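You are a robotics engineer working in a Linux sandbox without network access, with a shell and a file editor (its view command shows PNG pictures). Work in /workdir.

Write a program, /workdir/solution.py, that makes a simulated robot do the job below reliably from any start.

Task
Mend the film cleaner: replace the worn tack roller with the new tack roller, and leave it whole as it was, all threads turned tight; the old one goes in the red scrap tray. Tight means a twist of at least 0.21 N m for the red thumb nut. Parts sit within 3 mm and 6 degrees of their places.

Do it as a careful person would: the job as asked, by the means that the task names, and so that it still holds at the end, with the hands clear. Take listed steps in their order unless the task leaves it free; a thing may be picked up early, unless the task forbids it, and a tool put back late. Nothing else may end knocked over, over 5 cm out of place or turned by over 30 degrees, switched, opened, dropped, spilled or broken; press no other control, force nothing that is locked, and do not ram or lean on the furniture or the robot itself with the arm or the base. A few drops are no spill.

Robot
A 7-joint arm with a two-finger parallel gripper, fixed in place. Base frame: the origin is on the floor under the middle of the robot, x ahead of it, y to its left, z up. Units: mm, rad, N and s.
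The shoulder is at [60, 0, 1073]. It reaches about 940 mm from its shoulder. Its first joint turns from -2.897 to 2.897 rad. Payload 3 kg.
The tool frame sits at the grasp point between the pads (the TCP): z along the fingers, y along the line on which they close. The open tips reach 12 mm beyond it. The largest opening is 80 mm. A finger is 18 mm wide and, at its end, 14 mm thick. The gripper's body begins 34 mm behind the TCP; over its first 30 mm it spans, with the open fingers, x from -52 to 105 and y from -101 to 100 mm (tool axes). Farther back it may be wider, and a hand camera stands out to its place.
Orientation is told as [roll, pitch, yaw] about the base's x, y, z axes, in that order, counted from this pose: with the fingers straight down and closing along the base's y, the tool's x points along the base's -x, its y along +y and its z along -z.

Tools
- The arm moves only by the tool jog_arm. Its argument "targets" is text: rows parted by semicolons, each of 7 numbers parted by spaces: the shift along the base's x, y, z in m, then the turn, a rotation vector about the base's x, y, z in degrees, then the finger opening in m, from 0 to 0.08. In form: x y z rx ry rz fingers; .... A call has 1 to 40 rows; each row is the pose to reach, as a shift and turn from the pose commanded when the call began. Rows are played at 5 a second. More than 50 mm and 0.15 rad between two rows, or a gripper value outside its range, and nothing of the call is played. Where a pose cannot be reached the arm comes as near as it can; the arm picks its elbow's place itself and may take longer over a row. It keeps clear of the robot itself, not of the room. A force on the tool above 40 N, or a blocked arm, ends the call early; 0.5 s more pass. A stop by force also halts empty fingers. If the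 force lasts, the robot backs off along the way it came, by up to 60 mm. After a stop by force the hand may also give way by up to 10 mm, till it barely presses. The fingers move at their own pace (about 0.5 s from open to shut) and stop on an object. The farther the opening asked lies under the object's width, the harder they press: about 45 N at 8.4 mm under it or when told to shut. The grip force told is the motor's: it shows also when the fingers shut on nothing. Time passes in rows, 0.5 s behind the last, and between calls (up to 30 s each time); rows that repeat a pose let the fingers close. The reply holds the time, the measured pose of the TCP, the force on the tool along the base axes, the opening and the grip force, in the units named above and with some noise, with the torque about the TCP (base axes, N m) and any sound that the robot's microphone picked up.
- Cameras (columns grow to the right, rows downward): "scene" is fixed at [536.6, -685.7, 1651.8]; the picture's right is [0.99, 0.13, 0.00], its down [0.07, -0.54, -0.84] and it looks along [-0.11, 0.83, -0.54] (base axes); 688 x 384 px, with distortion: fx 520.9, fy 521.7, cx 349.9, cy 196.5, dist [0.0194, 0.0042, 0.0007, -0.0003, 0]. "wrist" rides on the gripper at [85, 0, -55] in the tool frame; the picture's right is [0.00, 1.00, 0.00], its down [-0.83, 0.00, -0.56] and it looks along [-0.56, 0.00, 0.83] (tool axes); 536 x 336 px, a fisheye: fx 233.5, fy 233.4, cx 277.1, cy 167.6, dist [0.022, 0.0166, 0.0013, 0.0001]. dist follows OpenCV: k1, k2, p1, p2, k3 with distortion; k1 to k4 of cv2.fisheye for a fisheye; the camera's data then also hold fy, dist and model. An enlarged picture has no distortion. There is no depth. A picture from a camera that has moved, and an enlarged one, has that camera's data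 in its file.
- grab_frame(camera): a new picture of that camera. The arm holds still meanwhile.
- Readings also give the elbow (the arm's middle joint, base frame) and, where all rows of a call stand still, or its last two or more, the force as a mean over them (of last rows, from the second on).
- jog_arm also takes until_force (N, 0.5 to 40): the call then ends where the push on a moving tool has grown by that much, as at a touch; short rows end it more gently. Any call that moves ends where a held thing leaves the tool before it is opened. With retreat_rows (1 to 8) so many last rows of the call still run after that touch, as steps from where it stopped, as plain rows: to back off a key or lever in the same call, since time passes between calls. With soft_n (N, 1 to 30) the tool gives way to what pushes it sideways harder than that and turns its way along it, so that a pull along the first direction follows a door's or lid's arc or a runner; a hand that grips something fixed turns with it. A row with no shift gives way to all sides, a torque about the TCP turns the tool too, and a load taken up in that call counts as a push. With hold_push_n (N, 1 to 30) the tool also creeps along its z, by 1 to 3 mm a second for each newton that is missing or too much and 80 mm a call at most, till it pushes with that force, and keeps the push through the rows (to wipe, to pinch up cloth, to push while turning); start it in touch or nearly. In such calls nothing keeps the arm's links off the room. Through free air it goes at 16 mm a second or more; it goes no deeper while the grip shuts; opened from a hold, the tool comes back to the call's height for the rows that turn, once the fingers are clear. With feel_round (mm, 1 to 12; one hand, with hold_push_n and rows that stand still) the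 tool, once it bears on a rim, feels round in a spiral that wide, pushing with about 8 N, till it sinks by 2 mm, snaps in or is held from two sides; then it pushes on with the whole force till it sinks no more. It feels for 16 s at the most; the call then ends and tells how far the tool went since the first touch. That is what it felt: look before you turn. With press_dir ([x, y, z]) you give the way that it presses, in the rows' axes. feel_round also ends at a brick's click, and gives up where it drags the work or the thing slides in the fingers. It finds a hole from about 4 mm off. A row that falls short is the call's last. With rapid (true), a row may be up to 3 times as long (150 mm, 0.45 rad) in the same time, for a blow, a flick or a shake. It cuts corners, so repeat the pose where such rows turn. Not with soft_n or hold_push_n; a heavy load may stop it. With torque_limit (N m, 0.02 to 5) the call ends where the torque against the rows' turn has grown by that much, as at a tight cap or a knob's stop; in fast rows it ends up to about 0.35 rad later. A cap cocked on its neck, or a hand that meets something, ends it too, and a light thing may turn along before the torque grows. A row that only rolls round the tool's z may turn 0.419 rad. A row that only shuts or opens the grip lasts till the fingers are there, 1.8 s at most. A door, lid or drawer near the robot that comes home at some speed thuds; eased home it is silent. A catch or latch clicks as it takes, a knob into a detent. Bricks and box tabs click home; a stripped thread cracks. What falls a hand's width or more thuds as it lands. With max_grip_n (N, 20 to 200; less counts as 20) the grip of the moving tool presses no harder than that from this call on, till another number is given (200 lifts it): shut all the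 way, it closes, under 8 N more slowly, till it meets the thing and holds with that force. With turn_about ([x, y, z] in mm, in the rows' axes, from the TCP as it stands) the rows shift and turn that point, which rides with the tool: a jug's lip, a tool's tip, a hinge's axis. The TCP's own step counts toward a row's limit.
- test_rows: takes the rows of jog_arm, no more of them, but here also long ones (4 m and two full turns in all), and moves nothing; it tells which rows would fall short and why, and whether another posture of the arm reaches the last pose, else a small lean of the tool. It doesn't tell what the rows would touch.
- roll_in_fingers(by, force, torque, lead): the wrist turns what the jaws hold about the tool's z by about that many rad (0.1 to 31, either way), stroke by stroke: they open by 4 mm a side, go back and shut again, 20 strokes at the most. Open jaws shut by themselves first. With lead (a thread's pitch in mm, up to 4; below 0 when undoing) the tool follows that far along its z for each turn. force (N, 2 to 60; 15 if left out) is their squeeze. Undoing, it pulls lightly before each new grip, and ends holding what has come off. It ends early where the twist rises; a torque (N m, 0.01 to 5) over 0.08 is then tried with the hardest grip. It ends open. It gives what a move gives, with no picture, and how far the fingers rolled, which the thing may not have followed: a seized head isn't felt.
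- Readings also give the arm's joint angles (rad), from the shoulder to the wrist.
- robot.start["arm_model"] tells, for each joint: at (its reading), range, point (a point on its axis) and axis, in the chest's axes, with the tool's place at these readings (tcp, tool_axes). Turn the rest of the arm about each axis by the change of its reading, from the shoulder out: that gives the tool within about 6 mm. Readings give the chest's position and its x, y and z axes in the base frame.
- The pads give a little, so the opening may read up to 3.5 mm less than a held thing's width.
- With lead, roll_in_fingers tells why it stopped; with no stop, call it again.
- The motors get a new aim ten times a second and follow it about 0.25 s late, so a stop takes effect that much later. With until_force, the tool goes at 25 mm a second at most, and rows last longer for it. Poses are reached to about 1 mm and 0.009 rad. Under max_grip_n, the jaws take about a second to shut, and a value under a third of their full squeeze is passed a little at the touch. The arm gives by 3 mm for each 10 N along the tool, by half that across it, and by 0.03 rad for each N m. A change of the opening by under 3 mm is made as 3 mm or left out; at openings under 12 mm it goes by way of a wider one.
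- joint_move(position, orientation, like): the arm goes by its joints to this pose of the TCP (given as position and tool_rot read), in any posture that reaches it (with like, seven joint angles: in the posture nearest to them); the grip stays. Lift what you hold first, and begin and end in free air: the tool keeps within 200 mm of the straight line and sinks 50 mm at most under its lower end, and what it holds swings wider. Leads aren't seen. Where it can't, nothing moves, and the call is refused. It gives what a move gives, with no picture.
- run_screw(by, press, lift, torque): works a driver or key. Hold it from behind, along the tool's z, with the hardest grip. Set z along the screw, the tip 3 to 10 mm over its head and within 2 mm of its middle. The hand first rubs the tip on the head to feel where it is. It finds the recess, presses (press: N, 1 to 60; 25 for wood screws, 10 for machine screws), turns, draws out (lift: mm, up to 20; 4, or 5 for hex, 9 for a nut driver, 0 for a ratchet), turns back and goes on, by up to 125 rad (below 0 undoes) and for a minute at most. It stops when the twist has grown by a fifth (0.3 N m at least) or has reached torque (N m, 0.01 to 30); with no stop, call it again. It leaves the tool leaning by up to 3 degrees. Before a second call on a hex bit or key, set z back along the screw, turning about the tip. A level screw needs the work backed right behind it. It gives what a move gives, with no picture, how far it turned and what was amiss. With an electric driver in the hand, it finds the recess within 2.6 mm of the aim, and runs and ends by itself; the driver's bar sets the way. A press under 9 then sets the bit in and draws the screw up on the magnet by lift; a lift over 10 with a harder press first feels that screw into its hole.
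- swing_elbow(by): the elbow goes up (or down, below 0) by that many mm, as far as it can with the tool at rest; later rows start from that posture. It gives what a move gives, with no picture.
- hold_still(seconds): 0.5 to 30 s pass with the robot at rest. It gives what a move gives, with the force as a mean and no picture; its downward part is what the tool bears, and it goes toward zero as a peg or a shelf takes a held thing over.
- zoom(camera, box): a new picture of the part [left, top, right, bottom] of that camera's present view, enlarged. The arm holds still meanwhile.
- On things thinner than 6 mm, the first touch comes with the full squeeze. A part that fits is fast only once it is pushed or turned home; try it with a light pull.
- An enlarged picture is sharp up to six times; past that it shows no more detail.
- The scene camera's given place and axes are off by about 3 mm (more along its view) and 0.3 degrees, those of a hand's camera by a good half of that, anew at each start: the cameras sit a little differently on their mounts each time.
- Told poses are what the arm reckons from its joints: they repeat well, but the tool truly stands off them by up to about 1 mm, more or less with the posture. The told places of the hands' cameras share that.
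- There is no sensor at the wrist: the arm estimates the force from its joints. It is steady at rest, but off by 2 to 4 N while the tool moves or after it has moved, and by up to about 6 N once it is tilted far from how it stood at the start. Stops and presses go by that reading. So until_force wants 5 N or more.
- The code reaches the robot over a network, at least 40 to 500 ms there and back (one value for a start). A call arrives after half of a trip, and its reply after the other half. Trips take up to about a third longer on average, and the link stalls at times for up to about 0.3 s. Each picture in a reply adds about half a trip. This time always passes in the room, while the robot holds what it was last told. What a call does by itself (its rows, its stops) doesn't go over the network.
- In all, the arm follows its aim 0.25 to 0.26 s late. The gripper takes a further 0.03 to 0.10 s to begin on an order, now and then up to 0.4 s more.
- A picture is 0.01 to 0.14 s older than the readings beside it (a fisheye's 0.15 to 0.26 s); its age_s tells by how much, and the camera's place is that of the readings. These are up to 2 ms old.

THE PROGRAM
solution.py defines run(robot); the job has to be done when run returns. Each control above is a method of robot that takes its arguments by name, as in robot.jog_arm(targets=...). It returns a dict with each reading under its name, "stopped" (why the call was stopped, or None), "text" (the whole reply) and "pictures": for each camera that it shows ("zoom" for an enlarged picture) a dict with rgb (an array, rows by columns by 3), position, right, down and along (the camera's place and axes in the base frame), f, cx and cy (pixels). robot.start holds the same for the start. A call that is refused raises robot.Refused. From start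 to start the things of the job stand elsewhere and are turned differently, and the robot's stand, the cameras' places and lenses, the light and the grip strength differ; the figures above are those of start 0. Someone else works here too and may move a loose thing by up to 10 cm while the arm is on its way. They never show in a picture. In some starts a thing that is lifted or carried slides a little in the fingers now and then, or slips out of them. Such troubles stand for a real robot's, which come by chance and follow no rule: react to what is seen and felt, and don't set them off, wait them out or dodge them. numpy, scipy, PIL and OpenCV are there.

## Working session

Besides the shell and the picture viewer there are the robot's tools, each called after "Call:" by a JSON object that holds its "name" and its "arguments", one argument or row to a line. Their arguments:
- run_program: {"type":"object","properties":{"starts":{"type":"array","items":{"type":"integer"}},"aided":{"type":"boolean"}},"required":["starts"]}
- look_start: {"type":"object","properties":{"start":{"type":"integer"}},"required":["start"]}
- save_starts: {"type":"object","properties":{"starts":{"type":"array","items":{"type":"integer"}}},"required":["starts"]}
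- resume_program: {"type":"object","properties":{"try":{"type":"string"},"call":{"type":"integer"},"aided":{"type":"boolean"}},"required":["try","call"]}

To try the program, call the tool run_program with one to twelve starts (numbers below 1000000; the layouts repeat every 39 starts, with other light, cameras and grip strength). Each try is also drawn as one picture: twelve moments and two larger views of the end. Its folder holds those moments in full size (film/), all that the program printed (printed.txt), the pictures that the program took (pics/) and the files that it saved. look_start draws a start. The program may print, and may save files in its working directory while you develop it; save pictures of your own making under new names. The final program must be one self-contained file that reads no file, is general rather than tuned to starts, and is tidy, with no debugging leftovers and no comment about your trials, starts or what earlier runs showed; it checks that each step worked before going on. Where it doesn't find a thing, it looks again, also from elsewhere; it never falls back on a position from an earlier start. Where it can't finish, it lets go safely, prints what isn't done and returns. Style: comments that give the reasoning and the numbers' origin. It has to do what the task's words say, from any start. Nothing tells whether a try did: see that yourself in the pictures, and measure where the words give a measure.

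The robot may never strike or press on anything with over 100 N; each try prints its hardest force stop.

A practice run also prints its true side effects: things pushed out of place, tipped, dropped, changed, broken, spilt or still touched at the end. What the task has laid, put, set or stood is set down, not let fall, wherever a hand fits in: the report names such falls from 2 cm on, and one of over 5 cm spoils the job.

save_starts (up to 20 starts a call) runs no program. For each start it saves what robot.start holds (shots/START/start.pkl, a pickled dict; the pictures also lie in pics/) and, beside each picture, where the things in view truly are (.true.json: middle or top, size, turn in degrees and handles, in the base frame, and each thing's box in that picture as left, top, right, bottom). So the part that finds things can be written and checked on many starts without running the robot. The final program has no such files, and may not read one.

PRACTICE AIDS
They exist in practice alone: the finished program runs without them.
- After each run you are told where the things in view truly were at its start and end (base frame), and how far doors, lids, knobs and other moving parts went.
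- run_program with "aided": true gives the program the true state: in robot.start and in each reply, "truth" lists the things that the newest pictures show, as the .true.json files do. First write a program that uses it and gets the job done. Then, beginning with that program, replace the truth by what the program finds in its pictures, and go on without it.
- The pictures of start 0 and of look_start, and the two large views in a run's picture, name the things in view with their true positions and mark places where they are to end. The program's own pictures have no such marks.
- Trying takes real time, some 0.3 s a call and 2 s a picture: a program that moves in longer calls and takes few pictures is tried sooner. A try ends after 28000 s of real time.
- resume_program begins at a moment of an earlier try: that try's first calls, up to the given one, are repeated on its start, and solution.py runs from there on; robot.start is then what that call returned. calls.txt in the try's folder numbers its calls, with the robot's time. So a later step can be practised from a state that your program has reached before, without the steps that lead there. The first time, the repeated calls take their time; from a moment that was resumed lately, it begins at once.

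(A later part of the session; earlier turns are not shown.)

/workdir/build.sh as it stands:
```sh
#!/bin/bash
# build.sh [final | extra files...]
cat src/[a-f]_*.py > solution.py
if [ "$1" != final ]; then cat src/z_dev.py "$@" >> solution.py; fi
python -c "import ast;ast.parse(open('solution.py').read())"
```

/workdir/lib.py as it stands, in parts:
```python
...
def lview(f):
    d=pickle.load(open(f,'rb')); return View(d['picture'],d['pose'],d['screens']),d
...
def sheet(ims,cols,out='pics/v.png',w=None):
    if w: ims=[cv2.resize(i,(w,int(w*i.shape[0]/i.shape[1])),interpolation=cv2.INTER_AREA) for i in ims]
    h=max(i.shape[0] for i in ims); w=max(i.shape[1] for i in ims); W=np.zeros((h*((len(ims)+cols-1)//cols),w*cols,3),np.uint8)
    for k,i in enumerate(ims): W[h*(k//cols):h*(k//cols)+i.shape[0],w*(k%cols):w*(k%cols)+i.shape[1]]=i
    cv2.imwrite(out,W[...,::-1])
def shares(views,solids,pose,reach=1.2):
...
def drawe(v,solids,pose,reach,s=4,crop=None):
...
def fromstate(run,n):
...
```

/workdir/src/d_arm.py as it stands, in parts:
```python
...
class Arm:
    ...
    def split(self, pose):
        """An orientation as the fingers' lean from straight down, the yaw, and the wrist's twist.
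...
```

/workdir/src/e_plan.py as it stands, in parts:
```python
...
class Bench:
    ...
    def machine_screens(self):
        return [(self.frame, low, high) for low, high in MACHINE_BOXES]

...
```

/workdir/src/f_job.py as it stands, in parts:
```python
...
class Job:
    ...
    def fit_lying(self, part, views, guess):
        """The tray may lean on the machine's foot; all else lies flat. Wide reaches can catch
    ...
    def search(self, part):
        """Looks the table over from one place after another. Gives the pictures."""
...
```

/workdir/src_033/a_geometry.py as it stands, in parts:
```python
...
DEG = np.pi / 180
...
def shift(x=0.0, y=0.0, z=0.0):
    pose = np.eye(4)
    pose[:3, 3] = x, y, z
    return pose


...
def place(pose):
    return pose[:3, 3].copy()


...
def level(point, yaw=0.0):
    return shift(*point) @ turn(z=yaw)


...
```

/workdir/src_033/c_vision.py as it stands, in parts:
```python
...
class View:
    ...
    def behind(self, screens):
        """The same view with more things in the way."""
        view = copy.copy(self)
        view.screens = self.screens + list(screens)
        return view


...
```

```bash
cd /workdir && grep -v "settle" runs/038_start202/log.txt | head -32| cut -c1-200
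```

```text
  653.1 #144 ===== new tack roller
  653.1 #144 pick new tack roller (-33.1 -727.8 -739.3|r0.0 p-13.0 y45.0)
  653.1 #144  plan_pick (-410.4 8.5 16.8|r0.0 p-25.0 y57.7) 43.5
  653.1 #144  route 3 180 (-347.0 45.2 175.0|r0.0 p-20.0 y57.7)
  663.1 #147  spot new tack roller True (-366.2 82.1 18.0|r0.0 p0.0 y57.7) (0.91, 0.97) n 1 ['T(-366 82 19 y-122 t0)']
  663.1 #147  plan_pick (-412.2 9.4 18.0|r0.0 p-25.0 y57.7) 43.5
  663.1 #147  route 3 71 (-412.2 9.4 63.0|r0.0 p-25.0 y57.7)
  674.5 #153  close_on new tack roller 36.0 40.4 (-412.1 8.1 18.2|r0.1 p-24.8 y57.6)
  676.2 #154 put_in new tack roller
  676.2 #154  line_up new tack roller (0.0 0.0 136.5|r0.0 p0.0 y-0.0)
  676.2 #154   park new tack roller (-33.1 -727.8 -739.3|r0.0 p-13.0 y45.0)
  676.2 #154    route 3 134 (-343.4 -73.4 42.8|r0.1 p-24.8 y-135.0)
  690.9 #158    inspect (-405.3 -134.9 43.3|r-0.0 p-0.5 y-134.9) (0.8, 0.92) n 2 hold [-86.5  -0.    0.1] tool (-344.3 -73.6 42.7|r0.1 p-25.2 y-134.9) ['T(-406 -134 43 y45 t0)']
  690.9 #158    set_down (-405.0 -135.0 18.0|r0.0 p0.0 y-135.0)
  692.0 #160     > jog_arm {'until_force': 7} stopped in row 14: FORCE [] [-0.5, -1.8, -1.5] 36.0  z 757.6 j3,7 [0.333, 1.093]  695.3
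  699.3 #162    route 3 71 (-405.0 -135.0 175.0|r0.0 p-20.0 y-135.3)
  703.2 #165    spot new tack roller True (-404.9 -135.4 18.0|r0.0 p0.0 y-135.2) (0.71, 0.86) n 30 ['T(-406 -134 19 y45 t0)']
  703.2 #165   pick new tack roller (-33.1 -727.8 -739.3|r0.0 p-13.0 y45.0)
  703.2 #165    plan_pick (-402.8 -133.3 18.0|r0.0 p-13.0 y44.8) 55.5
  703.2 #165    route 3 175 (-404.9 -135.4 175.0|r0.0 p-20.0 y44.8)
  718.6 #169    spot new tack roller True (-405.2 -133.9 18.0|r0.0 p0.0 y-135.3) (0.8, 0.89) n 21 ['T(-406 -134 19 y45 t0)']
  718.6 #169    plan_pick (-403.1 -131.8 18.0|r0.0 p-13.0 y44.7) 55.5
  718.6 #169    route 3 70 (-403.1 -131.8 63.0|r0.0 p-13.0 y44.7)
  731.0 #175    close_on new tack roller 33.5 41.3 (-402.7 -132.4 18.5|r-0.4 p-12.9 y45.0)
  732.8 #176   route 3 185 (2.8 -0.0 152.2|r-0.4 p-12.9 y0.1)
  741.2 #179   inspect (0.5 0.1 153.3|r1.9 p-3.7 y0.1) (0.72, 0.89) n 2 hold [ 3.1 -0.1 -1.4] tool (3.7 0.1 152.0|r-0.1 p-12.9 y0.1) ['T(0 -0 153 y-0 t4)']
  759.8 #193   inspect (-1.8 -0.0 126.2|r0.0 p0.6 y0.3) (1.0, 1.0) n 1 hold [ 4.8 -0.  -1.4] tool (3.0 -0.1 124.7|r-2.0 p-9.1 y0.6) ['T(-0 0 126 y-0 t0)']
  767.3 #196   inspect (-1.9 -0.5 116.1|r0.0 p0.5 y0.3) (1.0, 1.0) n 1 hold [ 4.8 -0.  -1.3] tool (2.9 -0.5 114.7|r-2.0 p-9.0 y0.6) ['T(-1 -0 116 y-0 t1)']
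  774.8 #199   inspect (-1.8 -0.3 106.4|r0.0 p0.6 y0.3) (1.0, 1.0) n 1 hold [ 4.8 -0.  -1.4] tool (3.0 -0.4 104.9|r-2.0 p-9.1 y0.6) ['T(-1 -0 106 y-0 t1)']
  786.7 #203   inspect (-0.9 0.3 62.2|r0.3 p1.3 y0.1) (0.98, 0.98) n 1 hold [ 4.2 -0.1 -1.9] tool (3.3 0.2 60.2|r-1.8 p-9.0 y0.4) ['T(-0 0 62 y-0 t0)']
  786.7 #203  slide_in True
  791.6 #205   route 3 180 (0.0 -25.0 165.0|r0.0 p0.0 y-90.0)
```

```bash
cd /workdir && ./build.sh && awk 'length>120' src/[a-f]_*.py; cat > lg2.py <<'E'
import sys,glob,re
for f in sorted(glob.glob(f'runs/{sys.argv[1]}_*/log.txt')):
    L=open(f).read().split('\n')
    ev=[re.sub(r'\s+',' ',l)[:130] for l in L if ('!!' in l or ' search ' in l or ' drag ' in l or 'False' in l or 'blocked' in l or 'limit at' in l or 'crack' in l)]
    out=[];last=None
    for e in ev:
        key=re.sub(r'!! \S+','',e)
        if key!=last: out.append(e)
        last=key
    print(f.split('/')[1],L[-2][:40],len(out))
    for e in out[:int(sys.argv[2]) if len(sys.argv)>2 else 6]: print('     ',e)
E
```

```text
(no output)
```

Call:
{"name": "run_program", "arguments": {
  "starts": [304,400,401,402,403,404,405,406,407,408,409,410]
}}

```text
start 304: the program ran to its end; ended at 1489 s after 386 calls; force stops 0; side effects: none; picture: runs/039_start304/film.png
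truly, at the start (base frame, mm): new tack roller middle [478.0, 575.0, 758.0], turned -145.0 degrees; white adhesive roll middle [647.0, 456.0, 837.0], turned -45.0 degrees; yellow bridge bar middle [647.0, 456.0, 862.0], turned -45.0 degrees; red thumb nut middle [568.0, 535.0, 877.0], turned -45.0 degrees; red thumb nut middle [726.0, 377.0, 877.0], turned -45.0 degrees; worn tack roller middle [647.0, 456.0, 801.0], turned -45.0 degrees; red scrap tray top [873.0, 272.0, 744.0], turned -45.0 degrees
truly, at the end (base frame, mm): new tack roller middle [647.0, 456.0, 801.0], turned 135.0 degrees; white adhesive roll middle [647.0, 456.0, 837.0], turned -45.0 degrees; yellow bridge bar middle [647.0, 457.0, 862.0], turned -45.0 degrees; red thumb nut middle [568.0, 535.0, 877.0], turned -9.0 degrees; red thumb nut middle [726.0, 377.0, 877.0], turned 8.0 degrees; worn tack roller middle [872.0, 290.0, 762.0], turned -44.0 degrees; red scrap tray top [869.0, 268.0, 744.0], turned -45.0 degrees
Done: take off the left thumb nut.
Done: take off the right thumb nut.
Done: take off the bridge bar.
Done: take off the white adhesive roll.
Done: lay the worn tack roller in the tray.
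Done: put in the new tack roller.
Done: put in the white adhesive roll.
Done: put in the bridge bar.
Done: tighten the left thumb nut.
Done: tighten the right thumb nut.

start 400: the program ran to its end; ended at 1467 s after 350 calls; force stops 0; side effects: none; picture: runs/039_start400/film.png
truly, at the start (base frame, mm): new tack roller middle [322.0, 656.0, 758.0], turned -116.0 degrees; white adhesive roll middle [506.0, 527.0, 837.0], turned -45.0 degrees; yellow bridge bar middle [506.0, 527.0, 862.0], turned -45.0 degrees; red thumb nut middle [426.0, 606.0, 877.0], turned -45.0 degrees; red thumb nut middle [585.0, 448.0, 877.0], turned -45.0 degrees; worn tack roller middle [506.0, 527.0, 801.0], turned -45.0 degrees; red scrap tray top [732.0, 343.0, 744.0], turned -45.0 degrees
truly, at the end (base frame, mm): new tack roller middle [505.0, 527.0, 801.0], turned 135.0 degrees; white adhesive roll middle [505.0, 527.0, 837.0], turned -45.0 degrees; yellow bridge bar middle [505.0, 528.0, 862.0], turned -45.0 degrees; red thumb nut middle [426.0, 606.0, 877.0], turned -15.0 degrees; red thumb nut middle [585.0, 448.0, 877.0], turned -32.0 degrees; worn tack roller middle [734.0, 343.0, 762.0], turned 142.0 degrees; red scrap tray top [732.0, 343.0, 744.0], turned -45.0 degrees
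Done: take off the left thumb nut.
Done: take off the right thumb nut.
Done: take off the bridge bar.
Done: take off the white adhesive roll.
Done: lay the worn tack roller in the tray.
Done: put in the new tack roller.
Done: put in the white adhesive roll.
Done: put in the bridge bar.
Done: tighten the left thumb nut.
Done: tighten the right thumb nut.

start 401: the program ran to its end; ended at 1445 s after 353 calls; force stops 0; side effects: none; picture: runs/039_start401/film.png
truly, at the start (base frame, mm): new tack roller middle [287.0, 669.0, 758.0], turned 163.0 degrees; white adhesive roll middle [541.0, 562.0, 837.0], turned -45.0 degrees; yellow bridge bar middle [541.0, 562.0, 862.0], turned -45.0 degrees; red thumb nut middle [462.0, 641.0, 877.0], turned -45.0 degrees; red thumb nut middle [620.0, 483.0, 877.0], turned -45.0 degrees; worn tack roller middle [541.0, 562.0, 801.0], turned -45.0 degrees; red scrap tray top [767.0, 378.0, 744.0], turned -45.0 degrees
truly, at the end (base frame, mm): new tack roller middle [541.0, 562.0, 801.0], turned 135.0 degrees; white adhesive roll middle [541.0, 562.0, 837.0], turned -45.0 degrees; yellow bridge bar middle [541.0, 562.0, 862.0], turned -45.0 degrees; red thumb nut middle [462.0, 641.0, 877.0], turned -41.0 degrees; red thumb nut middle [620.0, 483.0, 877.0], turned -20.0 degrees; worn tack roller middle [762.0, 373.0, 762.0], turned -45.0 degrees; red scrap tray top [768.0, 379.0, 744.0], turned -45.0 degrees
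Done: take off the left thumb nut.
Done: take off the right thumb nut.
Done: take off the bridge bar.
Done: take off the white adhesive roll.
Done: lay the worn tack roller in the tray.
Done: put in the new tack roller.
Done: put in the white adhesive roll.
Done: put in the bridge bar.
Done: tighten the left thumb nut.
Done: tighten the right thumb nut.

start 402: the program ran to its end; ended at 1479 s after 355 calls; force stops 0; side effects: none; picture: runs/039_start402/film.png
truly, at the start (base frame, mm): new tack roller middle [268.0, 789.0, 758.0], turned 10.0 degrees; white adhesive roll middle [435.0, 527.0, 837.0], turned -45.0 degrees; yellow bridge bar middle [435.0, 527.0, 862.0], turned -45.0 degrees; red thumb nut middle [356.0, 606.0, 877.0], turned -45.0 degrees; red thumb nut middle [514.0, 448.0, 877.0], turned -45.0 degrees; worn tack roller middle [435.0, 527.0, 801.0], turned -45.0 degrees; red scrap tray top [661.0, 343.0, 744.0], turned -45.0 degrees; red scrap tray middle [661.0, 343.0, 755.0], turned -45.0 degrees; test lever middle [763.0, 205.0, 759.0], turned -44.0 degrees
truly, at the end (base frame, mm): new tack roller middle [435.0, 527.0, 801.0], turned -45.0 degrees; white adhesive roll middle [435.0, 527.0, 837.0], turned -45.0 degrees; yellow bridge bar middle [435.0, 528.0, 862.0], turned -45.0 degrees; red thumb nut middle [356.0, 606.0, 877.0], turned -47.0 degrees; red thumb nut middle [514.0, 448.0, 877.0], turned -24.0 degrees; worn tack roller middle [662.0, 342.0, 762.0], turned 135.0 degrees; red scrap tray top [661.0, 343.0, 744.0], turned -45.0 degrees
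Done: take off the left thumb nut.
Done: take off the right thumb nut.
Done: take off the bridge bar.
Done: take off the white adhesive roll.
Done: lay the worn tack roller in the tray.
Done: put in the new tack roller.
Done: put in the white adhesive roll.
Done: put in the bridge bar.
Done: tighten the left thumb nut.
Done: tighten the right thumb nut.

start 403: the program ran to its end; ended at 1541 s after 376 calls; force stops 0; side effects: none; picture: runs/039_start403/film.png
truly, at the start (base frame, mm): new tack roller middle [177.0, 604.0, 758.0], turned -40.0 degrees; white adhesive roll middle [470.0, 491.0, 837.0], turned -45.0 degrees; yellow bridge bar middle [470.0, 491.0, 862.0], turned -45.0 degrees; red thumb nut middle [391.0, 571.0, 877.0], turned -45.0 degrees; red thumb nut middle [549.0, 412.0, 877.0], turned -45.0 degrees; worn tack roller middle [470.0, 491.0, 801.0], turned -45.0 degrees; red scrap tray top [697.0, 308.0, 744.0], turned -45.0 degrees; red scrap tray middle [697.0, 308.0, 755.0], turned -45.0 degrees
truly, at the end (base frame, mm): new tack roller middle [470.0, 491.0, 801.0], turned -45.0 degrees; white adhesive roll middle [470.0, 491.0, 837.0], turned -45.0 degrees; yellow bridge bar middle [471.0, 492.0, 862.0], turned -45.0 degrees; red thumb nut middle [391.0, 571.0, 877.0], turned -42.0 degrees; red thumb nut middle [549.0, 412.0, 877.0], turned -7.0 degrees; worn tack roller middle [697.0, 307.0, 762.0], turned 128.0 degrees; red scrap tray top [697.0, 308.0, 744.0], turned -45.0 degrees
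Done: take off the left thumb nut.
Done: take off the right thumb nut.
Done: take off the bridge bar.
Done: take off the white adhesive roll.
Done: lay the worn tack roller in the tray.
Done: put in the new tack roller.
Done: put in the white adhesive roll.
Done: put in the bridge bar.
Done: tighten the left thumb nut.
Done: tighten the right thumb nut.

start 404: the program ran to its end; ended at 1375 s after 350 calls; force stops 0; side effects: none; picture: runs/039_start404/film.png
truly, at the start (base frame, mm): new tack roller middle [270.0, 793.0, 758.0], turned -106.0 degrees; white adhesive roll middle [470.0, 491.0, 837.0], turned -45.0 degrees; yellow bridge bar middle [470.0, 491.0, 862.0], turned -45.0 degrees; red thumb nut middle [391.0, 571.0, 877.0], turned -45.0 degrees; red thumb nut middle [549.0, 412.0, 877.0], turned -45.0 degrees; worn tack roller middle [470.0, 491.0, 801.0], turned -45.0 degrees; red scrap tray top [697.0, 308.0, 744.0], turned -45.0 degrees
truly, at the end (base frame, mm): new tack roller middle [470.0, 492.0, 801.0], turned 135.0 degrees; white adhesive roll middle [470.0, 492.0, 837.0], turned -45.0 degrees; yellow bridge bar middle [470.0, 492.0, 862.0], turned -45.0 degrees; red thumb nut middle [391.0, 571.0, 877.0], turned -45.0 degrees; red thumb nut middle [549.0, 412.0, 877.0], turned -24.0 degrees; worn tack roller middle [697.0, 308.0, 762.0], turned -45.0 degrees; red scrap tray top [697.0, 308.0, 744.0], turned -45.0 degrees
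Done: take off the left thumb nut.
Done: take off the right thumb nut.
Done: take off the bridge bar.
Done: take off the white adhesive roll.
Done: lay the worn tack roller in the tray.
Done: put in the new tack roller.
Done: put in the white adhesive roll.
Done: put in the bridge bar.
Done: tighten the left thumb nut.
Done: tighten the right thumb nut.

start 405: the program ran to its end; ended at 1497 s after 346 calls; force stops 0; side effects: none; picture: runs/039_start405/film.png
truly, at the start (base frame, mm): new tack roller middle [316.0, 687.0, 758.0], turned 91.0 degrees; white adhesive roll middle [506.0, 527.0, 837.0], turned -45.0 degrees; yellow bridge bar middle [506.0, 527.0, 862.0], turned -45.0 degrees; red thumb nut middle [426.0, 606.0, 877.0], turned -45.0 degrees; red thumb nut middle [585.0, 448.0, 877.0], turned -45.0 degrees; worn tack roller middle [506.0, 527.0, 801.0], turned -45.0 degrees; red scrap tray top [732.0, 343.0, 744.0], turned -45.0 degrees
truly, at the end (base frame, mm): new tack roller middle [506.0, 527.0, 801.0], turned 135.0 degrees; white adhesive roll middle [505.0, 527.0, 837.0], turned -45.0 degrees; yellow bridge bar middle [506.0, 527.0, 862.0], turned -45.0 degrees; red thumb nut middle [426.0, 606.0, 877.0], turned -43.0 degrees; red thumb nut middle [585.0, 448.0, 877.0], turned -25.0 degrees; worn tack roller middle [732.0, 343.0, 762.0], turned -45.0 degrees; red scrap tray top [732.0, 343.0, 744.0], turned -45.0 degrees
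Done: take off the left thumb nut.
Done: take off the right thumb nut.
Done: take off the bridge bar.
Done: take off the white adhesive roll.
Done: lay the worn tack roller in the tray.
Done: put in the new tack roller.
Done: put in the white adhesive roll.
Done: put in the bridge bar.
Done: tighten the left thumb nut.
Done: tighten the right thumb nut.

start 406: the program ran to its end; ended at 1449 s after 341 calls; force stops 0; side effects: none; picture: runs/039_start406/film.png
truly, at the start (base frame, mm): new tack roller middle [29.0, 661.0, 758.0], turned 3.0 degrees; white adhesive roll middle [329.0, 562.0, 837.0], turned -45.0 degrees; yellow bridge bar middle [329.0, 562.0, 862.0], turned -45.0 degrees; red thumb nut middle [250.0, 641.0, 877.0], turned -45.0 degrees; red thumb nut middle [408.0, 483.0, 877.0], turned -45.0 degrees; worn tack roller middle [329.0, 562.0, 801.0], turned -45.0 degrees; red scrap tray top [555.0, 378.0, 744.0], turned -45.0 degrees; leaflet middle [537.0, 686.0, 873.0], turned -44.0 degrees; red scrap tray middle [555.0, 378.0, 755.0], turned -45.0 degrees
truly, at the end (base frame, mm): new tack roller middle [329.0, 563.0, 801.0], turned 135.0 degrees; white adhesive roll middle [329.0, 562.0, 837.0], turned -45.0 degrees; yellow bridge bar middle [329.0, 563.0, 862.0], turned -45.0 degrees; red thumb nut middle [250.0, 641.0, 877.0], turned -46.0 degrees; red thumb nut middle [408.0, 483.0, 877.0], turned 159.0 degrees; worn tack roller middle [556.0, 378.0, 762.0], turned 128.0 degrees; red scrap tray top [555.0, 378.0, 744.0], turned -45.0 degrees; leaflet middle [537.0, 686.0, 873.0], turned -44.0 degrees
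Done: take off the left thumb nut.
Done: take off the right thumb nut.
Done: take off the bridge bar.
Done: take off the white adhesive roll.
Done: lay the worn tack roller in the tray.
Done: put in the new tack roller.
Done: put in the white adhesive roll.
Done: put in the bridge bar.
Done: tighten the left thumb nut.
Done: tighten the right thumb nut.

start 407: the program ran to its end; ended at 1343 s after 352 calls; force stops 0; side effects: none; picture: runs/039_start407/film.png
truly, at the start (base frame, mm): new tack roller middle [456.0, 666.0, 758.0], turned -29.0 degrees; white adhesive roll middle [541.0, 421.0, 837.0], turned -45.0 degrees; yellow bridge bar middle [541.0, 421.0, 862.0], turned -45.0 degrees; red thumb nut middle [462.0, 500.0, 877.0], turned -45.0 degrees; red thumb nut middle [620.0, 342.0, 877.0], turned -45.0 degrees; worn tack roller middle [541.0, 421.0, 801.0], turned -45.0 degrees; red scrap tray top [767.0, 237.0, 744.0], turned -45.0 degrees
truly, at the end (base frame, mm): new tack roller middle [541.0, 420.0, 801.0], turned -45.0 degrees; white adhesive roll middle [541.0, 420.0, 837.0], turned -45.0 degrees; yellow bridge bar middle [541.0, 421.0, 862.0], turned -45.0 degrees; red thumb nut middle [462.0, 500.0, 877.0], turned -35.0 degrees; red thumb nut middle [620.0, 342.0, 877.0], turned -5.0 degrees; worn tack roller middle [767.0, 236.0, 762.0], turned -38.0 degrees; red scrap tray top [767.0, 237.0, 744.0], turned -45.0 degrees
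Done: take off the left thumb nut.
Done: take off the right thumb nut.
Done: take off the bridge bar.
Trying again: the white adhesive roll is not in the fingers.
Done: take off the white adhesive roll.
Done: lay the worn tack roller in the tray.
Done: put in the new tack roller.
Done: put in the white adhesive roll.
Done: put in the bridge bar.
Done: tighten the left thumb nut.
Done: tighten the right thumb nut.

start 408: the program ran to its end; ended at 1402 s after 352 calls; force stops 0; side effects: none; picture: runs/039_start408/film.png
truly, at the start (base frame, mm): new tack roller middle [265.0, 709.0, 758.0], turned -103.0 degrees; white adhesive roll middle [470.0, 491.0, 837.0], turned -45.0 degrees; yellow bridge bar middle [470.0, 491.0, 862.0], turned -45.0 degrees; red thumb nut middle [391.0, 571.0, 877.0], turned -45.0 degrees; red thumb nut middle [549.0, 412.0, 877.0], turned -45.0 degrees; worn tack roller middle [470.0, 491.0, 801.0], turned -45.0 degrees; red scrap tray top [697.0, 308.0, 744.0], turned -45.0 degrees
truly, at the end (base frame, mm): new tack roller middle [470.0, 492.0, 801.0], turned 135.0 degrees; white adhesive roll middle [470.0, 492.0, 837.0], turned -45.0 degrees; yellow bridge bar middle [469.0, 492.0, 862.0], turned -44.0 degrees; red thumb nut middle [391.0, 571.0, 877.0], turned -46.0 degrees; red thumb nut middle [549.0, 412.0, 877.0], turned -27.0 degrees; worn tack roller middle [697.0, 307.0, 762.0], turned 142.0 degrees; red scrap tray top [697.0, 307.0, 744.0], turned -45.0 degrees; leaflet middle [664.0, 628.0, 873.0], turned -37.0 degrees
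Done: take off the left thumb nut.
Done: take off the right thumb nut.
Done: take off the bridge bar.
Done: take off the white adhesive roll.
Done: lay the worn tack roller in the tray.
Done: put in the new tack roller.
Done: put in the white adhesive roll.
Done: put in the bridge bar.
Done: tighten the left thumb nut.
Done: tighten the right thumb nut.

start 409: the program ran to its end; ended at 1325 s after 319 calls; force stops 0; side effects: none; picture: runs/039_start409/film.png
truly, at the start (base frame, mm): new tack roller middle [255.0, 757.0, 758.0], turned -139.0 degrees; white adhesive roll middle [470.0, 562.0, 837.0], turned -45.0 degrees; yellow bridge bar middle [470.0, 562.0, 862.0], turned -45.0 degrees; red thumb nut middle [391.0, 641.0, 877.0], turned -45.0 degrees; red thumb nut middle [549.0, 483.0, 877.0], turned -45.0 degrees; worn tack roller middle [470.0, 562.0, 801.0], turned -45.0 degrees; red scrap tray top [697.0, 378.0, 744.0], turned -45.0 degrees
truly, at the end (base frame, mm): new tack roller middle [470.0, 562.0, 801.0], turned 135.0 degrees; white adhesive roll middle [470.0, 562.0, 837.0], turned -45.0 degrees; yellow bridge bar middle [470.0, 562.0, 862.0], turned -45.0 degrees; red thumb nut middle [391.0, 641.0, 877.0], turned -62.0 degrees; red thumb nut middle [549.0, 483.0, 877.0], turned -24.0 degrees; worn tack roller middle [704.0, 385.0, 762.0], turned -52.0 degrees; red scrap tray top [697.0, 379.0, 744.0], turned -45.0 degrees
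Done: take off the left thumb nut.
Done: take off the right thumb nut.
Trying again: the bridge bar is not in the fingers.
Done: take off the bridge bar.
Done: take off the white adhesive roll.
Done: lay the worn tack roller in the tray.
Done: put in the new tack roller.
Done: put in the white adhesive roll.
Done: put in the bridge bar.
Done: tighten the left thumb nut.
Done: tighten the right thumb nut.

start 410: the program ran to its end; ended at 1397 s after 348 calls; force stops 0; side effects: none; picture: runs/039_start410/film.png
truly, at the start (base frame, mm): new tack roller middle [376.0, 612.0, 758.0], turned 91.0 degrees; white adhesive roll middle [576.0, 456.0, 837.0], turned -45.0 degrees; yellow bridge bar middle [576.0, 456.0, 862.0], turned -45.0 degrees; red thumb nut middle [497.0, 535.0, 877.0], turned -45.0 degrees; red thumb nut middle [655.0, 377.0, 877.0], turned -45.0 degrees; worn tack roller middle [576.0, 456.0, 801.0], turned -45.0 degrees; red scrap tray top [803.0, 272.0, 744.0], turned -45.0 degrees
truly, at the end (base frame, mm): new tack roller middle [576.0, 456.0, 801.0], turned 135.0 degrees; white adhesive roll middle [576.0, 456.0, 837.0], turned -45.0 degrees; yellow bridge bar middle [577.0, 456.0, 862.0], turned -45.0 degrees; red thumb nut middle [497.0, 535.0, 877.0], turned -13.0 degrees; red thumb nut middle [655.0, 377.0, 877.0], turned -12.0 degrees; worn tack roller middle [802.0, 273.0, 762.0], turned -38.0 degrees; red scrap tray top [803.0, 272.0, 744.0], turned -45.0 degrees; leaflet middle [796.0, 599.0, 873.0], turned -48.0 degrees
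Done: take off the left thumb nut.
Done: take off the right thumb nut.
Done: take off the bridge bar.
Done: take off the white adhesive roll.
Done: lay the worn tack roller in the tray.
Done: put in the new tack roller.
Done: put in the white adhesive roll.
Done: put in the bridge bar.
Done: tighten the left thumb nut.
Done: tighten the right thumb nut.
```

```bash
cd /workdir && python lg2.py 039; awk '/===== worn/{f=1} /===== new/{exit} f' runs/039_start304/log.txt | cut -c1-190 | tail -24
```

```text
039_start304  1488.7 #386 end; real 1089 cpu 57 6
       668.3 #142 spot new tack roller False False (0.45, 0.79) n 41 
       668.3 #142 search new tack roller
       696.6 #150 spot new tack roller False False (0.43, 0.78) n 40 
       696.6 #150 search new tack roller
       725.3 #158 spot new tack roller False False (0.46, 0.79) n 40 
       725.3 #158 search new tack roller
039_start400  1467.0 #350 end; real 1077 cpu 38 0
039_start401  1444.5 #353 end; real 1052 cpu 33 0
039_start402  1478.9 #355 end; real 1050 cpu 32 0
039_start403  1540.5 #376 end; real 1100 cpu 29 0
039_start404  1374.9 #350 end; real 996 cpu 23 0
039_start405  1496.7 #346 end; real 1053 cpu 26 0
039_start406  1448.9 #341 end; real 1014 cpu 29 0
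039_start407  1343.0 #352 end; real 990 cpu 31 1
       576.2 #115 !! park the white adhesive roll is not in the fingers
039_start408  1401.9 #352 end; real 1034 cpu 35 0
039_start409  1325.4 #319 end; real 975 cpu 28 1
       535.9 #88 !! park the bridge bar is not in the fingers
039_start410  1396.7 #348 end; real 1033 cpu 38 0
  599.9 #116 ===== worn tack roller
  599.9 #116 lift_out worn tack roller
  599.9 #116  route 3 180 (3.0 0.0 178.0|r0.0 p-13.0 y-0.0)
  612.4 #118  settle (2.7 0.0 93.4|r0.0 p-12.9 y-0.0) want (3.0 0.0 93.0|r0.0 p-13.0 y-0.0) j3 0.281
  618.0 #120  close_on worn tack roller 33.2 43.8 (3.0 0.2 60.8|r0.0 p-12.9 y-0.0)
  631.1 #124  inspect (0.7 0.0 167.9|r-0.0 p-0.1 y-0.0) (0.95, 0.97) n 1 hold [ 2.8 -0.  -0.3] tool (3.6 0.0 167.6|r0.0 p-12.9 y-0.0) 
  631.1 #124 scrap worn tack roller
  631.1 #124  route 3 190 (291.0 -120.9 175.0|r0.0 p-20.0 y0.1)
  637.2 #127  inspect (287.8 -120.5 176.1|r0.1 p-6.4 y-0.0) (0.95, 0.97) n 1 hold [ 2.9 -0.  -0.8] tool (290.8 -120.5 175.6|r0.1 p-19.6 y-0.1) 
  638.5 #129  spot scrap tray True (290.3 30.3 15.2|r-0.1 p-0.1 y-0.1) (0.9, 0.9) n 1 
  638.5 #129  plan_scrapping (276.3 39.3 30.7|r23.9 p-0.1 y-0.1) (279.3 39.7 30.0|r24.5 p-12.2 y-5.5)
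  638.5 #129  route 3 76 (279.3 39.7 72.0|r24.5 p-12.2 y-5.5)
  644.5 #132  set_down (276.3 39.3 30.7|r23.9 p-0.1 y-0.1)
  646.3 #134   > jog_arm {'until_force': 7} stopped in row 17: FORCE [] [-1.6, -0.4, 0.5] 33.2  z 769.6 j3,7 [0.276, -1.752]  650.3
  654.3 #136   route 3 96 (272.5 -5.5 175.0|r0.0 p-20.0 y-2.6)
  657.8 #139   spot scrap tray True (290.5 24.3 14.4|r1.2 p0.3 y-0.2) (1.0, 1.0) n 1 
  657.8 #139  in_tray worn tack roller True (276.3 43.0 22.1|r1.2 p0.3 y0.4) (0.9, 0.97) 
```

```bash
cd /workdir && awk '/===== new/{f=1} /close_on/{if(f)exit} f' runs/039_start304/log.txt | cut -c1-150; cat > m25.py <<'E'
from lib import *
run='runs/039_start304'; j=fromstate(run,139); ims=[]
for n in (142,150,166):
    v,d=lview(f'{run}/v{n:04d}.pkl'); w=v.behind(j.bench.machine_screens())
    m=j.fit_lying(j.new,[v],j.new.pose); print(m.share,shares([w],j.new.solids,m.pose))
    ims.append(drawe(w,j.new.solids,m.pose,1.2,s=4))
sheet(ims,3)
E
python m25.py
```

```text
  657.8 #139 ===== new tack roller
  657.8 #139 pick new tack roller (-133.0 -778.0 -740.5|r0.0 p-13.0 y45.0)
  657.8 #139  plan_pick (-207.4 -60.6 18.0|r0.0 p-13.0 y79.8) 43.5
  657.8 #139  route 5 175 (-203.0 -36.0 175.0|r0.0 p-20.0 y79.8)
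  668.3 #142  spot new tack roller False False (0.45, 0.79) n 41 
  668.3 #142  search new tack roller
  668.3 #142   route 3 182 (0.0 -40.0 330.0|r0.0 p-15.0 y-90.0)
  683.6 #146   spot new tack roller True (-203.4 -35.8 18.0|r0.0 p0.0 y79.8) (1.0, 1.0) n 1 
  683.6 #146  plan_pick (-207.8 -60.4 18.0|r0.0 p-13.0 y79.8) 43.5
  683.6 #146  route 3 182 (-203.4 -35.8 175.0|r0.0 p-20.0 y79.8)
  696.6 #150  spot new tack roller False False (0.43, 0.78) n 40 
  696.6 #150  search new tack roller
  696.6 #150   route 3 182 (0.0 -40.0 330.0|r0.0 p-15.0 y-90.0)
  712.2 #154   spot new tack roller True (-203.2 -35.9 18.0|r0.0 p0.0 y79.9) (1.0, 1.0) n 1 
  712.2 #154  plan_pick (-207.6 -60.5 18.0|r0.0 p-13.0 y79.9) 43.5
  712.2 #154  route 3 182 (-203.2 -35.9 175.0|r0.0 p-20.0 y79.9)
  725.3 #158  spot new tack roller False False (0.46, 0.79) n 40 
  725.3 #158  search new tack roller
  725.3 #158   route 3 182 (0.0 -40.0 330.0|r0.0 p-15.0 y-90.0)
  740.4 #162   spot new tack roller True (-203.0 -36.2 18.0|r0.0 p0.0 y79.9) (1.0, 1.0) n 1 
  740.4 #162  plan_pick (-207.4 -60.9 18.0|r0.0 p-13.0 y79.9) 43.5
  740.4 #162  route 3 182 (-203.0 -36.2 175.0|r0.0 p-20.0 y79.9)
  753.3 #166  spot new tack roller True (-204.0 -34.9 18.0|r0.0 p0.0 y80.2) (0.66, 0.85) n 50 
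  753.3 #166  plan_pick (-208.2 -59.6 18.0|r0.0 p-13.0 y80.2) 43.5
  753.3 #166  route 3 131 (-208.2 -59.6 63.0|r0.0 p-13.0 y80.2)
  763.5 #170  settle (-208.2 -60.0 47.8|r0.2 p-12.9 y80.1) want (-208.0 -59.9 48.2|r-0.0 p-13.0 y80.0) j3 0.471
0.4489795918367347 [['72/72/72', '44/47/54', '22/24/49']]
0.42857142857142855 [['72/72/72', '43/46/54', '21/27/49']]
0.66 [['72/72/72', '43/48/53', '33/34/50']]
```

View /workdir/pics/v.png

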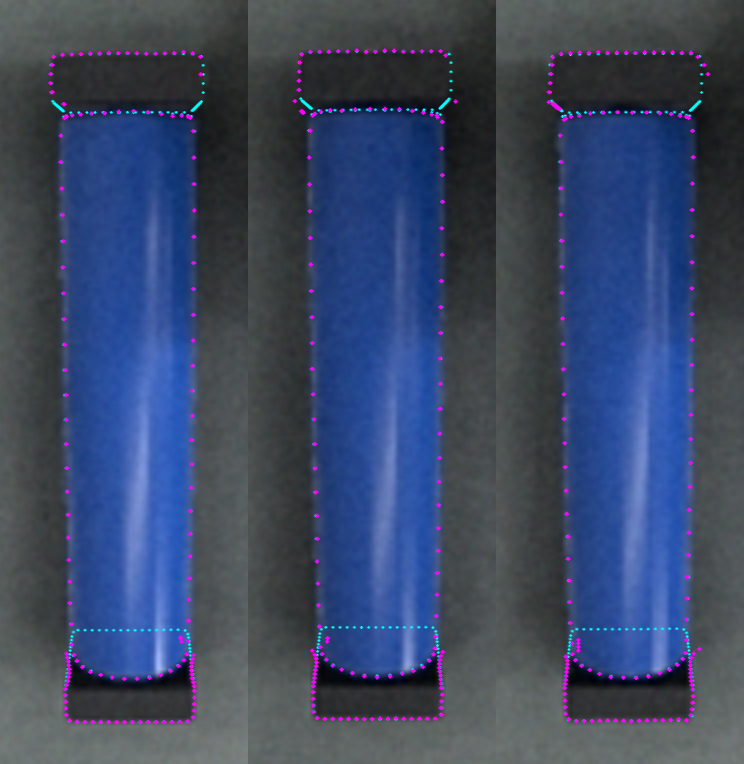

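```bash
cd /workdir && cat > m26.py <<'E'
from lib import *
rng=np.random.default_rng(0); T=[];W=[]
for run in sorted(glob.glob('runs/039_*')+glob.glob('runs/033_*')):
    j=fromstate(run,int(sorted(glob.glob(run+'/state*.pkl'))[0][-8:-4]))
    for l in open(run+'/log.txt'):
        m=re.search(r'#(\d+) +spot (\w+) .*(roller|roll|bar) True \((\S+) (\S+) (\S+)\|r(\S+) p(\S+) y(\S+)\)',l)
        if not m or int(m[1])<60 or rng.random()<.4 or not os.path.exists(f'{run}/v{int(m[1]):04d}.pkl'): continue
        p=getattr(j,dict(bridge='bar').get(m[2],m[2])); x=[float(a) for a in m.groups()[3:]]
        P=j.frame@level(x[:3],x[5]*DEG); v,d=lview(f'{run}/v{int(m[1]):04d}.pkl')
        r=j.fit_lying(p,[v],P); T.append((r.share,r.overall))
        for dx,dy in ((14,0),(-14,0),(30,0),(-30,0),(60,0),(-60,0),(0,34)):
            r=j.fit_lying(p,[v],P@shift(dx,dy,0))
            if r.pose is not None and np.linalg.norm(place(r.pose)-place(P))>6: W.append((r.share,r.overall,dx,m[2]))
T=np.array(T); w=np.array([x[:2] for x in W])
for name,f in (('worst',lambda a:a[:,0]),('max',lambda a:np.maximum(a[:,0],a[:,1]-.2)),('mean',lambda a:a.mean(1))):
    print(name,len(T),np.sort(f(T))[:8],len(w),np.sort(f(w))[-14:],(f(w)>.55).sum())
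print([x for x in W if max(x[0],x[1]-.2)>.55])
E
time python m26.py
```

```text
worst 117 [0.59 0.62 0.64 0.68 0.69 0.74 0.74 0.75] 698 [0.72 0.72 0.72 0.72 0.72 0.73 0.73 0.74 0.79 0.81 0.81 0.83 0.83 0.85] 180
max 117 [0.62 0.64 0.66 0.68 0.69 0.74 0.74 0.75] 698 [0.72 0.72 0.72 0.72 0.72 0.73 0.73 0.74 0.79 0.81 0.81 0.83 0.83 0.85] 180
mean 117 [0.7  0.72 0.73 0.76 0.77 0.77 0.77 0.78] 698 [0.59 0.59 0.59 0.59 0.6  0.6  0.6  0.61 0.62 0.62 0.62 0.62 0.66 0.74] 30
[(np.float64(0.7083333333333334), np.float64(0.3472222222222222), -14, 'bridge'), (np.float64(0.7083333333333334), np.float64(0.3194444444444444), 30, 'bridge'), (np.float64(0.7083333333333334), np.float64(0.3472222222222222), -30, 'bridge'), (np.float64(0.6935483870967742), np.float64(0.2087378640776699), 60, 'bridge'), (np.float64(0.5555555555555556), np.float64(0.18518518518518517), -60, 'bridge'), (np.float64(0.7083333333333334), np.float64(0.3425925925925926), -14, 'bridge'), (np.float64(0.7222222222222222), np.float64(0.33796296296296297), 30, 'bridge'), (np.float64(0.7083333333333334), np.float64(0.3425925925925926), -30, 'bridge'), (np.float64(0.6833333333333333), np.float64(0.20098039215686275), 60, 'bridge'), (np.float64(0.5555555555555556), np.float64(0.18518518518518517), -60, 'bridge'), (np.float64(0.7083333333333334), np.float64(0.3472222222222222), -14, 'bridge'), (np.float64(0.7222222222222222), np.float64(0.32407407407407407), 30, 'bridge'), (np.float64(0.7083333333333334), np.float64(0.35185185185185186), -30, 'bridge'), (np.float64(0.6885245901639344), np.float64(0.2048780487804878), 60, 'bridge'), (np.float64(0.5694444444444444), np.float64(0.18981481481481483), -60, 'bridge'), (np.float64(0.7222222222222222), np.float64(0.32407407407407407), 14, 'bridge'), (np.float64(0.7083333333333334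), np.float64(0.3287037037037037), -14, 'bridge'), (np.float64(0.7083333333333334), np.float64(0.3194444444444444), 30, 'bridge'), (np.float64(0.7083333333333334), np.float64(0.3287037037037037), -30, 'bridge'), (np.float64(0.7), np.float64(0.20588235294117646), 60, 'bridge'), (np.float64(0.5694444444444444), np.float64(0.18981481481481483), -60, 'bridge'), (np.float64(0.7083333333333334), np.float64(0.3472222222222222), -14, 'bridge'), (np.float64(0.7222222222222222), np.float64(0.3333333333333333), 30, 'bridge'), (np.float64(0.7083333333333334), np.float64(0.3472222222222222), -30, 'bridge'), (np.float64(0.6833333333333333), np.float64(0.20098039215686275), 60, 'bridge'), (np.float64(0.5694444444444444), np.float64(0.18981481481481483), -60, 'bridge'), (np.float64(0.6944444444444444), np.float64(0.23148148148148148), -14, 'bridge'), (np.float64(0.7083333333333334), np.float64(0.32407407407407407), 30, 'bridge'), (np.float64(0.6944444444444444), np.float64(0.33796296296296297), -30, 'bridge'), (np.float64(0.7), np.float64(0.20588235294117646), 60, 'bridge'), (np.float64(0.5694444444444444), np.float64(0.18981481481481483), -60, 'bridge'), (np.float64(0.6470588235294118), np.float64(0.6746031746031746), -14, 'new'), (np.float64(0.5681818181818182), np.float64(0.6666666666666666), -14, 'new'), (np.float64(0.7222222222222222), np.float64(0.33796296296296297), -14, 'bridge'), (np.float64(0.7222222222222222), np.float64(0.3287037037037037), 30, 'bridge'), (np.float64(0.7222222222222222), np.float64(0.33796296296296297), -30, 'bridge'), (np.float64(0.7049180327868853), np.float64(0.2097560975609756), 60, 'bridge'), (np.float64(0.5555555555555556), np.float64(0.18518518518518517), -60, 'bridge'), (np.float64(0.7083333333333334), np.float64(0.3333333333333333), -14, 'bridge'),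 (np.float64(0.7083333333333334), np.float64(0.3194444444444444), 30, 'bridge'), (np.float64(0.7083333333333334), np.float64(0.3333333333333333), -30, 'bridge'), (np.float64(0.6833333333333333), np.float64(0.20098039215686275), 60, 'bridge'), (np.float64(0.5555555555555556), np.float64(0.18518518518518517), -60, 'bridge'), (np.float64(0.6), np.float64(0.6375), -14, 'white'), (np.float64(0.6944444444444444), np.float64(0.33796296296296297), -14, 'bridge'), (np.float64(0.7083333333333334), np.float64(0.32407407407407407), 30, 'bridge'), (np.float64(0.6944444444444444), np.float64(0.33796296296296297), -30, 'bridge'), (np.float64(0.6833333333333333), np.float64(0.20098039215686275), 60, 'bridge'), (np.float64(0.5555555555555556), np.float64(0.18518518518518517), -60, 'bridge'), (np.float64(0.5714285714285714), np.float64(0.61875), -14, 'white'), (np.float64(0.7083333333333334), np.float64(0.3472222222222222), -14, 'bridge'), (np.float64(0.7222222222222222), np.float64(0.3287037037037037), 30, 'bridge'), (np.float64(0.7083333333333334), np.float64(0.3472222222222222), -30, 'bridge'), (np.float64(0.711864406779661), np.float64(0.22459893048128343), 60, 'bridge'), (np.float64(0.5694444444444444), np.float64(0.18981481481481483), -60, 'bridge'), (np.float64(0.7083333333333334), np.float64(0.33796296296296297), -14, 'bridge'), (np.float64(0.7083333333333334), np.float64(0.3194444444444444), 30, 'bridge'), (np.float64(0.7083333333333334), np.float64(0.33796296296296297), -30, 'bridge'), (np.float64(0.6885245901639344), np.float64(0.2048780487804878), 60, 'bridge'), (np.float64(0.5694444444444444), np.float64(0.18981481481481483), -60, 'bridge'), (np.float64(0.7083333333333334), np.float64(0.3425925925925926), -14, 'bridge'), (np.float64(0.7222222222222222), np.float64(0.3287037037037037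), 30, 'bridge'), (np.float64(0.7083333333333334), np.float64(0.3425925925925926), -30, 'bridge'), (np.float64(0.7), np.float64(0.20588235294117646), 60, 'bridge'), (np.float64(0.5555555555555556), np.float64(0.18518518518518517), -60, 'bridge'), (np.float64(0.5972222222222222), np.float64(0.60625), 14, 'new'), (np.float64(0.7083333333333334), np.float64(0.3611111111111111), -14, 'bridge'), (np.float64(0.7083333333333334), np.float64(0.3333333333333333), 30, 'bridge'), (np.float64(0.7083333333333334), np.float64(0.3611111111111111), -30, 'bridge'), (np.float64(0.6779661016949152), np.float64(0.21243523316062177), 60, 'bridge'), (np.float64(0.5555555555555556), np.float64(0.18518518518518517), -60, 'bridge'), (np.float64(0.7083333333333334), np.float64(0.3425925925925926), -14, 'bridge'), (np.float64(0.7083333333333334), np.float64(0.3101851851851852), 30, 'bridge'), (np.float64(0.7083333333333334), np.float64(0.33796296296296297), -30, 'bridge'), (np.float64(0.6885245901639344), np.float64(0.2048780487804878), 60, 'bridge'), (np.float64(0.5833333333333334), np.float64(0.19444444444444445), -60, 'bridge'), (np.float64(0.7083333333333334), np.float64(0.35185185185185186), -14, 'bridge'), (np.float64(0.7083333333333334), np.float64(0.3287037037037037), 30, 'bridge'), (np.float64(0.7083333333333334), np.float64(0.35648148148148145), -30, 'bridge'), (np.float64(0.7213114754098361), np.float64(0.2146341463414634), 60, 'bridge'), (np.float64(0.5694444444444444), np.float64(0.18981481481481483), -60, 'bridge'), (np.float64(0.7083333333333334), np.float64(0.33796296296296297), -14, 'bridge'), (np.float64(0.7222222222222222), np.float64(0.32407407407407407), 30, 'bridge'), (np.float64(0.7083333333333334), np.float64(0.33796296296296297), -30, 'bridge'), (np.float64(0.5972222222222222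), np.float64(0.19907407407407407), 60, 'bridge'), (np.float64(0.5555555555555556), np.float64(0.18518518518518517), -60, 'bridge'), (np.float64(0.5813953488372093), np.float64(0.6271186440677966), -14, 'new'), (np.float64(0.7272727272727273), np.float64(0.7474747474747475), 14, 'new'), (np.float64(0.5625), np.float64(0.6186440677966102), -14, 'new'), (np.float64(0.5625), np.float64(0.652542372881356), -14, 'new'), (np.float64(0.7083333333333334), np.float64(0.3425925925925926), -14, 'bridge'), (np.float64(0.7222222222222222), np.float64(0.32407407407407407), 30, 'bridge'), (np.float64(0.7083333333333334), np.float64(0.3425925925925926), -30, 'bridge'), (np.float64(0.6885245901639344), np.float64(0.2048780487804878), 60, 'bridge'), (np.float64(0.5694444444444444), np.float64(0.19444444444444445), -60, 'bridge'), (np.float64(0.7083333333333334), np.float64(0.3194444444444444), 14, 'bridge'), (np.float64(0.7083333333333334), np.float64(0.35648148148148145), -14, 'bridge'), (np.float64(0.7083333333333334), np.float64(0.3194444444444444), 30, 'bridge'), (np.float64(0.7083333333333334), np.float64(0.35648148148148145), -30, 'bridge'), (np.float64(0.7), np.float64(0.20588235294117646), 60, 'bridge'), (np.float64(0.5694444444444444), np.float64(0.18981481481481483), -60, 'bridge'), (np.float64(0.6065573770491803), np.float64(0.2975609756097561), -14, 'bridge'), (np.float64(0.6557377049180327), np.float64(0.2926829268292683), 30, 'bridge'), (np.float64(0.6229508196721312), np.float64(0.2975609756097561), -30, 'bridge'), (np.float64(0.5645161290322581), np.float64(0.16990291262135923), 60, 'bridge'), (np.float64(0.6956521739130435), np.float64(0.2711864406779661), -60, 'bridge'), (np.float64(0.7083333333333334), np.float64(0.3425925925925926), -14, 'bridge'), (np.float64(0.7222222222222222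), np.float64(0.32407407407407407), 30, 'bridge'), (np.float64(0.7083333333333334), np.float64(0.3425925925925926), -30, 'bridge'), (np.float64(0.7049180327868853), np.float64(0.2097560975609756), 60, 'bridge'), (np.float64(0.5555555555555556), np.float64(0.18518518518518517), -60, 'bridge'), (np.float64(0.7083333333333334), np.float64(0.33796296296296297), -14, 'bridge'), (np.float64(0.7222222222222222), np.float64(0.32407407407407407), 30, 'bridge'), (np.float64(0.7083333333333334), np.float64(0.33796296296296297), -30, 'bridge'), (np.float64(0.6833333333333333), np.float64(0.20098039215686275), 60, 'bridge'), (np.float64(0.5555555555555556), np.float64(0.18518518518518517), -60, 'bridge'), (np.float64(0.6944444444444444), np.float64(0.3425925925925926), -14, 'bridge'), (np.float64(0.7222222222222222), np.float64(0.32407407407407407), 30, 'bridge'), (np.float64(0.6944444444444444), np.float64(0.3425925925925926), -30, 'bridge'), (np.float64(0.6885245901639344), np.float64(0.2048780487804878), 60, 'bridge'), (np.float64(0.5555555555555556), np.float64(0.18518518518518517), -60, 'bridge'), (np.float64(0.7083333333333334), np.float64(0.33796296296296297), -14, 'bridge'), (np.float64(0.7222222222222222), np.float64(0.3287037037037037), 30, 'bridge'), (np.float64(0.7083333333333334), np.float64(0.33796296296296297), -30, 'bridge'), (np.float64(0.6935483870967742), np.float64(0.2087378640776699), 60, 'bridge'), (np.float64(0.5555555555555556), np.float64(0.18518518518518517), -60, 'bridge'), (np.float64(0.7222222222222222), np.float64(0.3611111111111111), -14, 'bridge'), (np.float64(0.7222222222222222), np.float64(0.3425925925925926), 30, 'bridge'), (np.float64(0.7222222222222222), np.float64(0.36574074074074076), -30, 'bridge'), (np.float64(0.6885245901639344), np.float64(0.2048780487804878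), 60, 'bridge'), (np.float64(0.5694444444444444), np.float64(0.18981481481481483), -60, 'bridge'), (np.float64(0.5576923076923077), np.float64(0.60625), -14, 'white'), (np.float64(0.7083333333333334), np.float64(0.3425925925925926), -14, 'bridge'), (np.float64(0.7222222222222222), np.float64(0.3333333333333333), 30, 'bridge'), (np.float64(0.7083333333333334), np.float64(0.3425925925925926), -30, 'bridge'), (np.float64(0.6833333333333333), np.float64(0.20098039215686275), 60, 'bridge'), (np.float64(0.5555555555555556), np.float64(0.18518518518518517), -60, 'bridge'), (np.float64(0.8518518518518519), np.float64(0.3888888888888889), 14, 'bridge'), (np.float64(0.8269230769230769), np.float64(0.3467741935483871), 30, 'bridge'), (np.float64(0.7183098591549296), np.float64(0.32558139534883723), -30, 'bridge'), (np.float64(0.8297872340425532), np.float64(0.3277310924369748), 60, 'bridge'), (np.float64(0.6268656716417911), np.float64(0.1990521327014218), -60, 'bridge'), (np.float64(0.7083333333333334), np.float64(0.3472222222222222), 14, 'bridge'), (np.float64(0.7083333333333334), np.float64(0.35185185185185186), -14, 'bridge'), (np.float64(0.7083333333333334), np.float64(0.3472222222222222), 30, 'bridge'), (np.float64(0.7083333333333334), np.float64(0.3472222222222222), -30, 'bridge'), (np.float64(0.6885245901639344), np.float64(0.2048780487804878), 60, 'bridge'), (np.float64(0.5694444444444444), np.float64(0.18981481481481483), -60, 'bridge'), (np.float64(0.7083333333333334), np.float64(0.33796296296296297), -14, 'bridge'), (np.float64(0.7222222222222222), np.float64(0.32407407407407407), 30, 'bridge'), (np.float64(0.7083333333333334), np.float64(0.33796296296296297), -30, 'bridge'), (np.float64(0.6935483870967742), np.float64(0.2087378640776699), 60, 'bridge'), (np.float64(0.5555555555555556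), np.float64(0.18518518518518517), -60, 'bridge'), (np.float64(0.7083333333333334), np.float64(0.3333333333333333), -14, 'bridge'), (np.float64(0.7222222222222222), np.float64(0.32407407407407407), 30, 'bridge'), (np.float64(0.7083333333333334), np.float64(0.33796296296296297), -30, 'bridge'), (np.float64(0.6833333333333333), np.float64(0.20098039215686275), 60, 'bridge'), (np.float64(0.5555555555555556), np.float64(0.18518518518518517), -60, 'bridge'), (np.float64(0.7083333333333334), np.float64(0.3194444444444444), 14, 'bridge'), (np.float64(0.7083333333333334), np.float64(0.3472222222222222), -14, 'bridge'), (np.float64(0.7083333333333334), np.float64(0.3194444444444444), 30, 'bridge'), (np.float64(0.7083333333333334), np.float64(0.3472222222222222), -30, 'bridge'), (np.float64(0.6833333333333333), np.float64(0.20098039215686275), 60, 'bridge'), (np.float64(0.5694444444444444), np.float64(0.18981481481481483), -60, 'bridge'), (np.float64(0.74), np.float64(0.30327868852459017), 14, 'bridge'), (np.float64(0.813953488372093), np.float64(0.30434782608695654), -14, 'bridge'), (np.float64(0.7307692307692307), np.float64(0.45161290322580644), 30, 'bridge'), (np.float64(0.813953488372093), np.float64(0.30434782608695654), -30, 'bridge'), (np.float64(0.7872340425531915), np.float64(0.2), 60, 'bridge'), (np.float64(0.6341463414634146), np.float64(0.23008849557522124), -60, 'bridge'), (np.float64(0.7083333333333334), np.float64(0.33796296296296297), -14, 'bridge'), (np.float64(0.7083333333333334), np.float64(0.3194444444444444), 30, 'bridge'), (np.float64(0.7083333333333334), np.float64(0.33796296296296297), -30, 'bridge'), (np.float64(0.6885245901639344), np.float64(0.2048780487804878), 60, 'bridge'), (np.float64(0.5694444444444444), np.float64(0.18981481481481483), -60, 'bridge'),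 (np.float64(0.7083333333333334), np.float64(0.3425925925925926), -14, 'bridge'), (np.float64(0.7083333333333334), np.float64(0.3194444444444444), 30, 'bridge'), (np.float64(0.7083333333333334), np.float64(0.3425925925925926), -30, 'bridge'), (np.float64(0.6885245901639344), np.float64(0.2048780487804878), 60, 'bridge'), (np.float64(0.5555555555555556), np.float64(0.18518518518518517), -60, 'bridge')]
real	2m30.628s
user	2m30.450s
sys	0m0.203s
```

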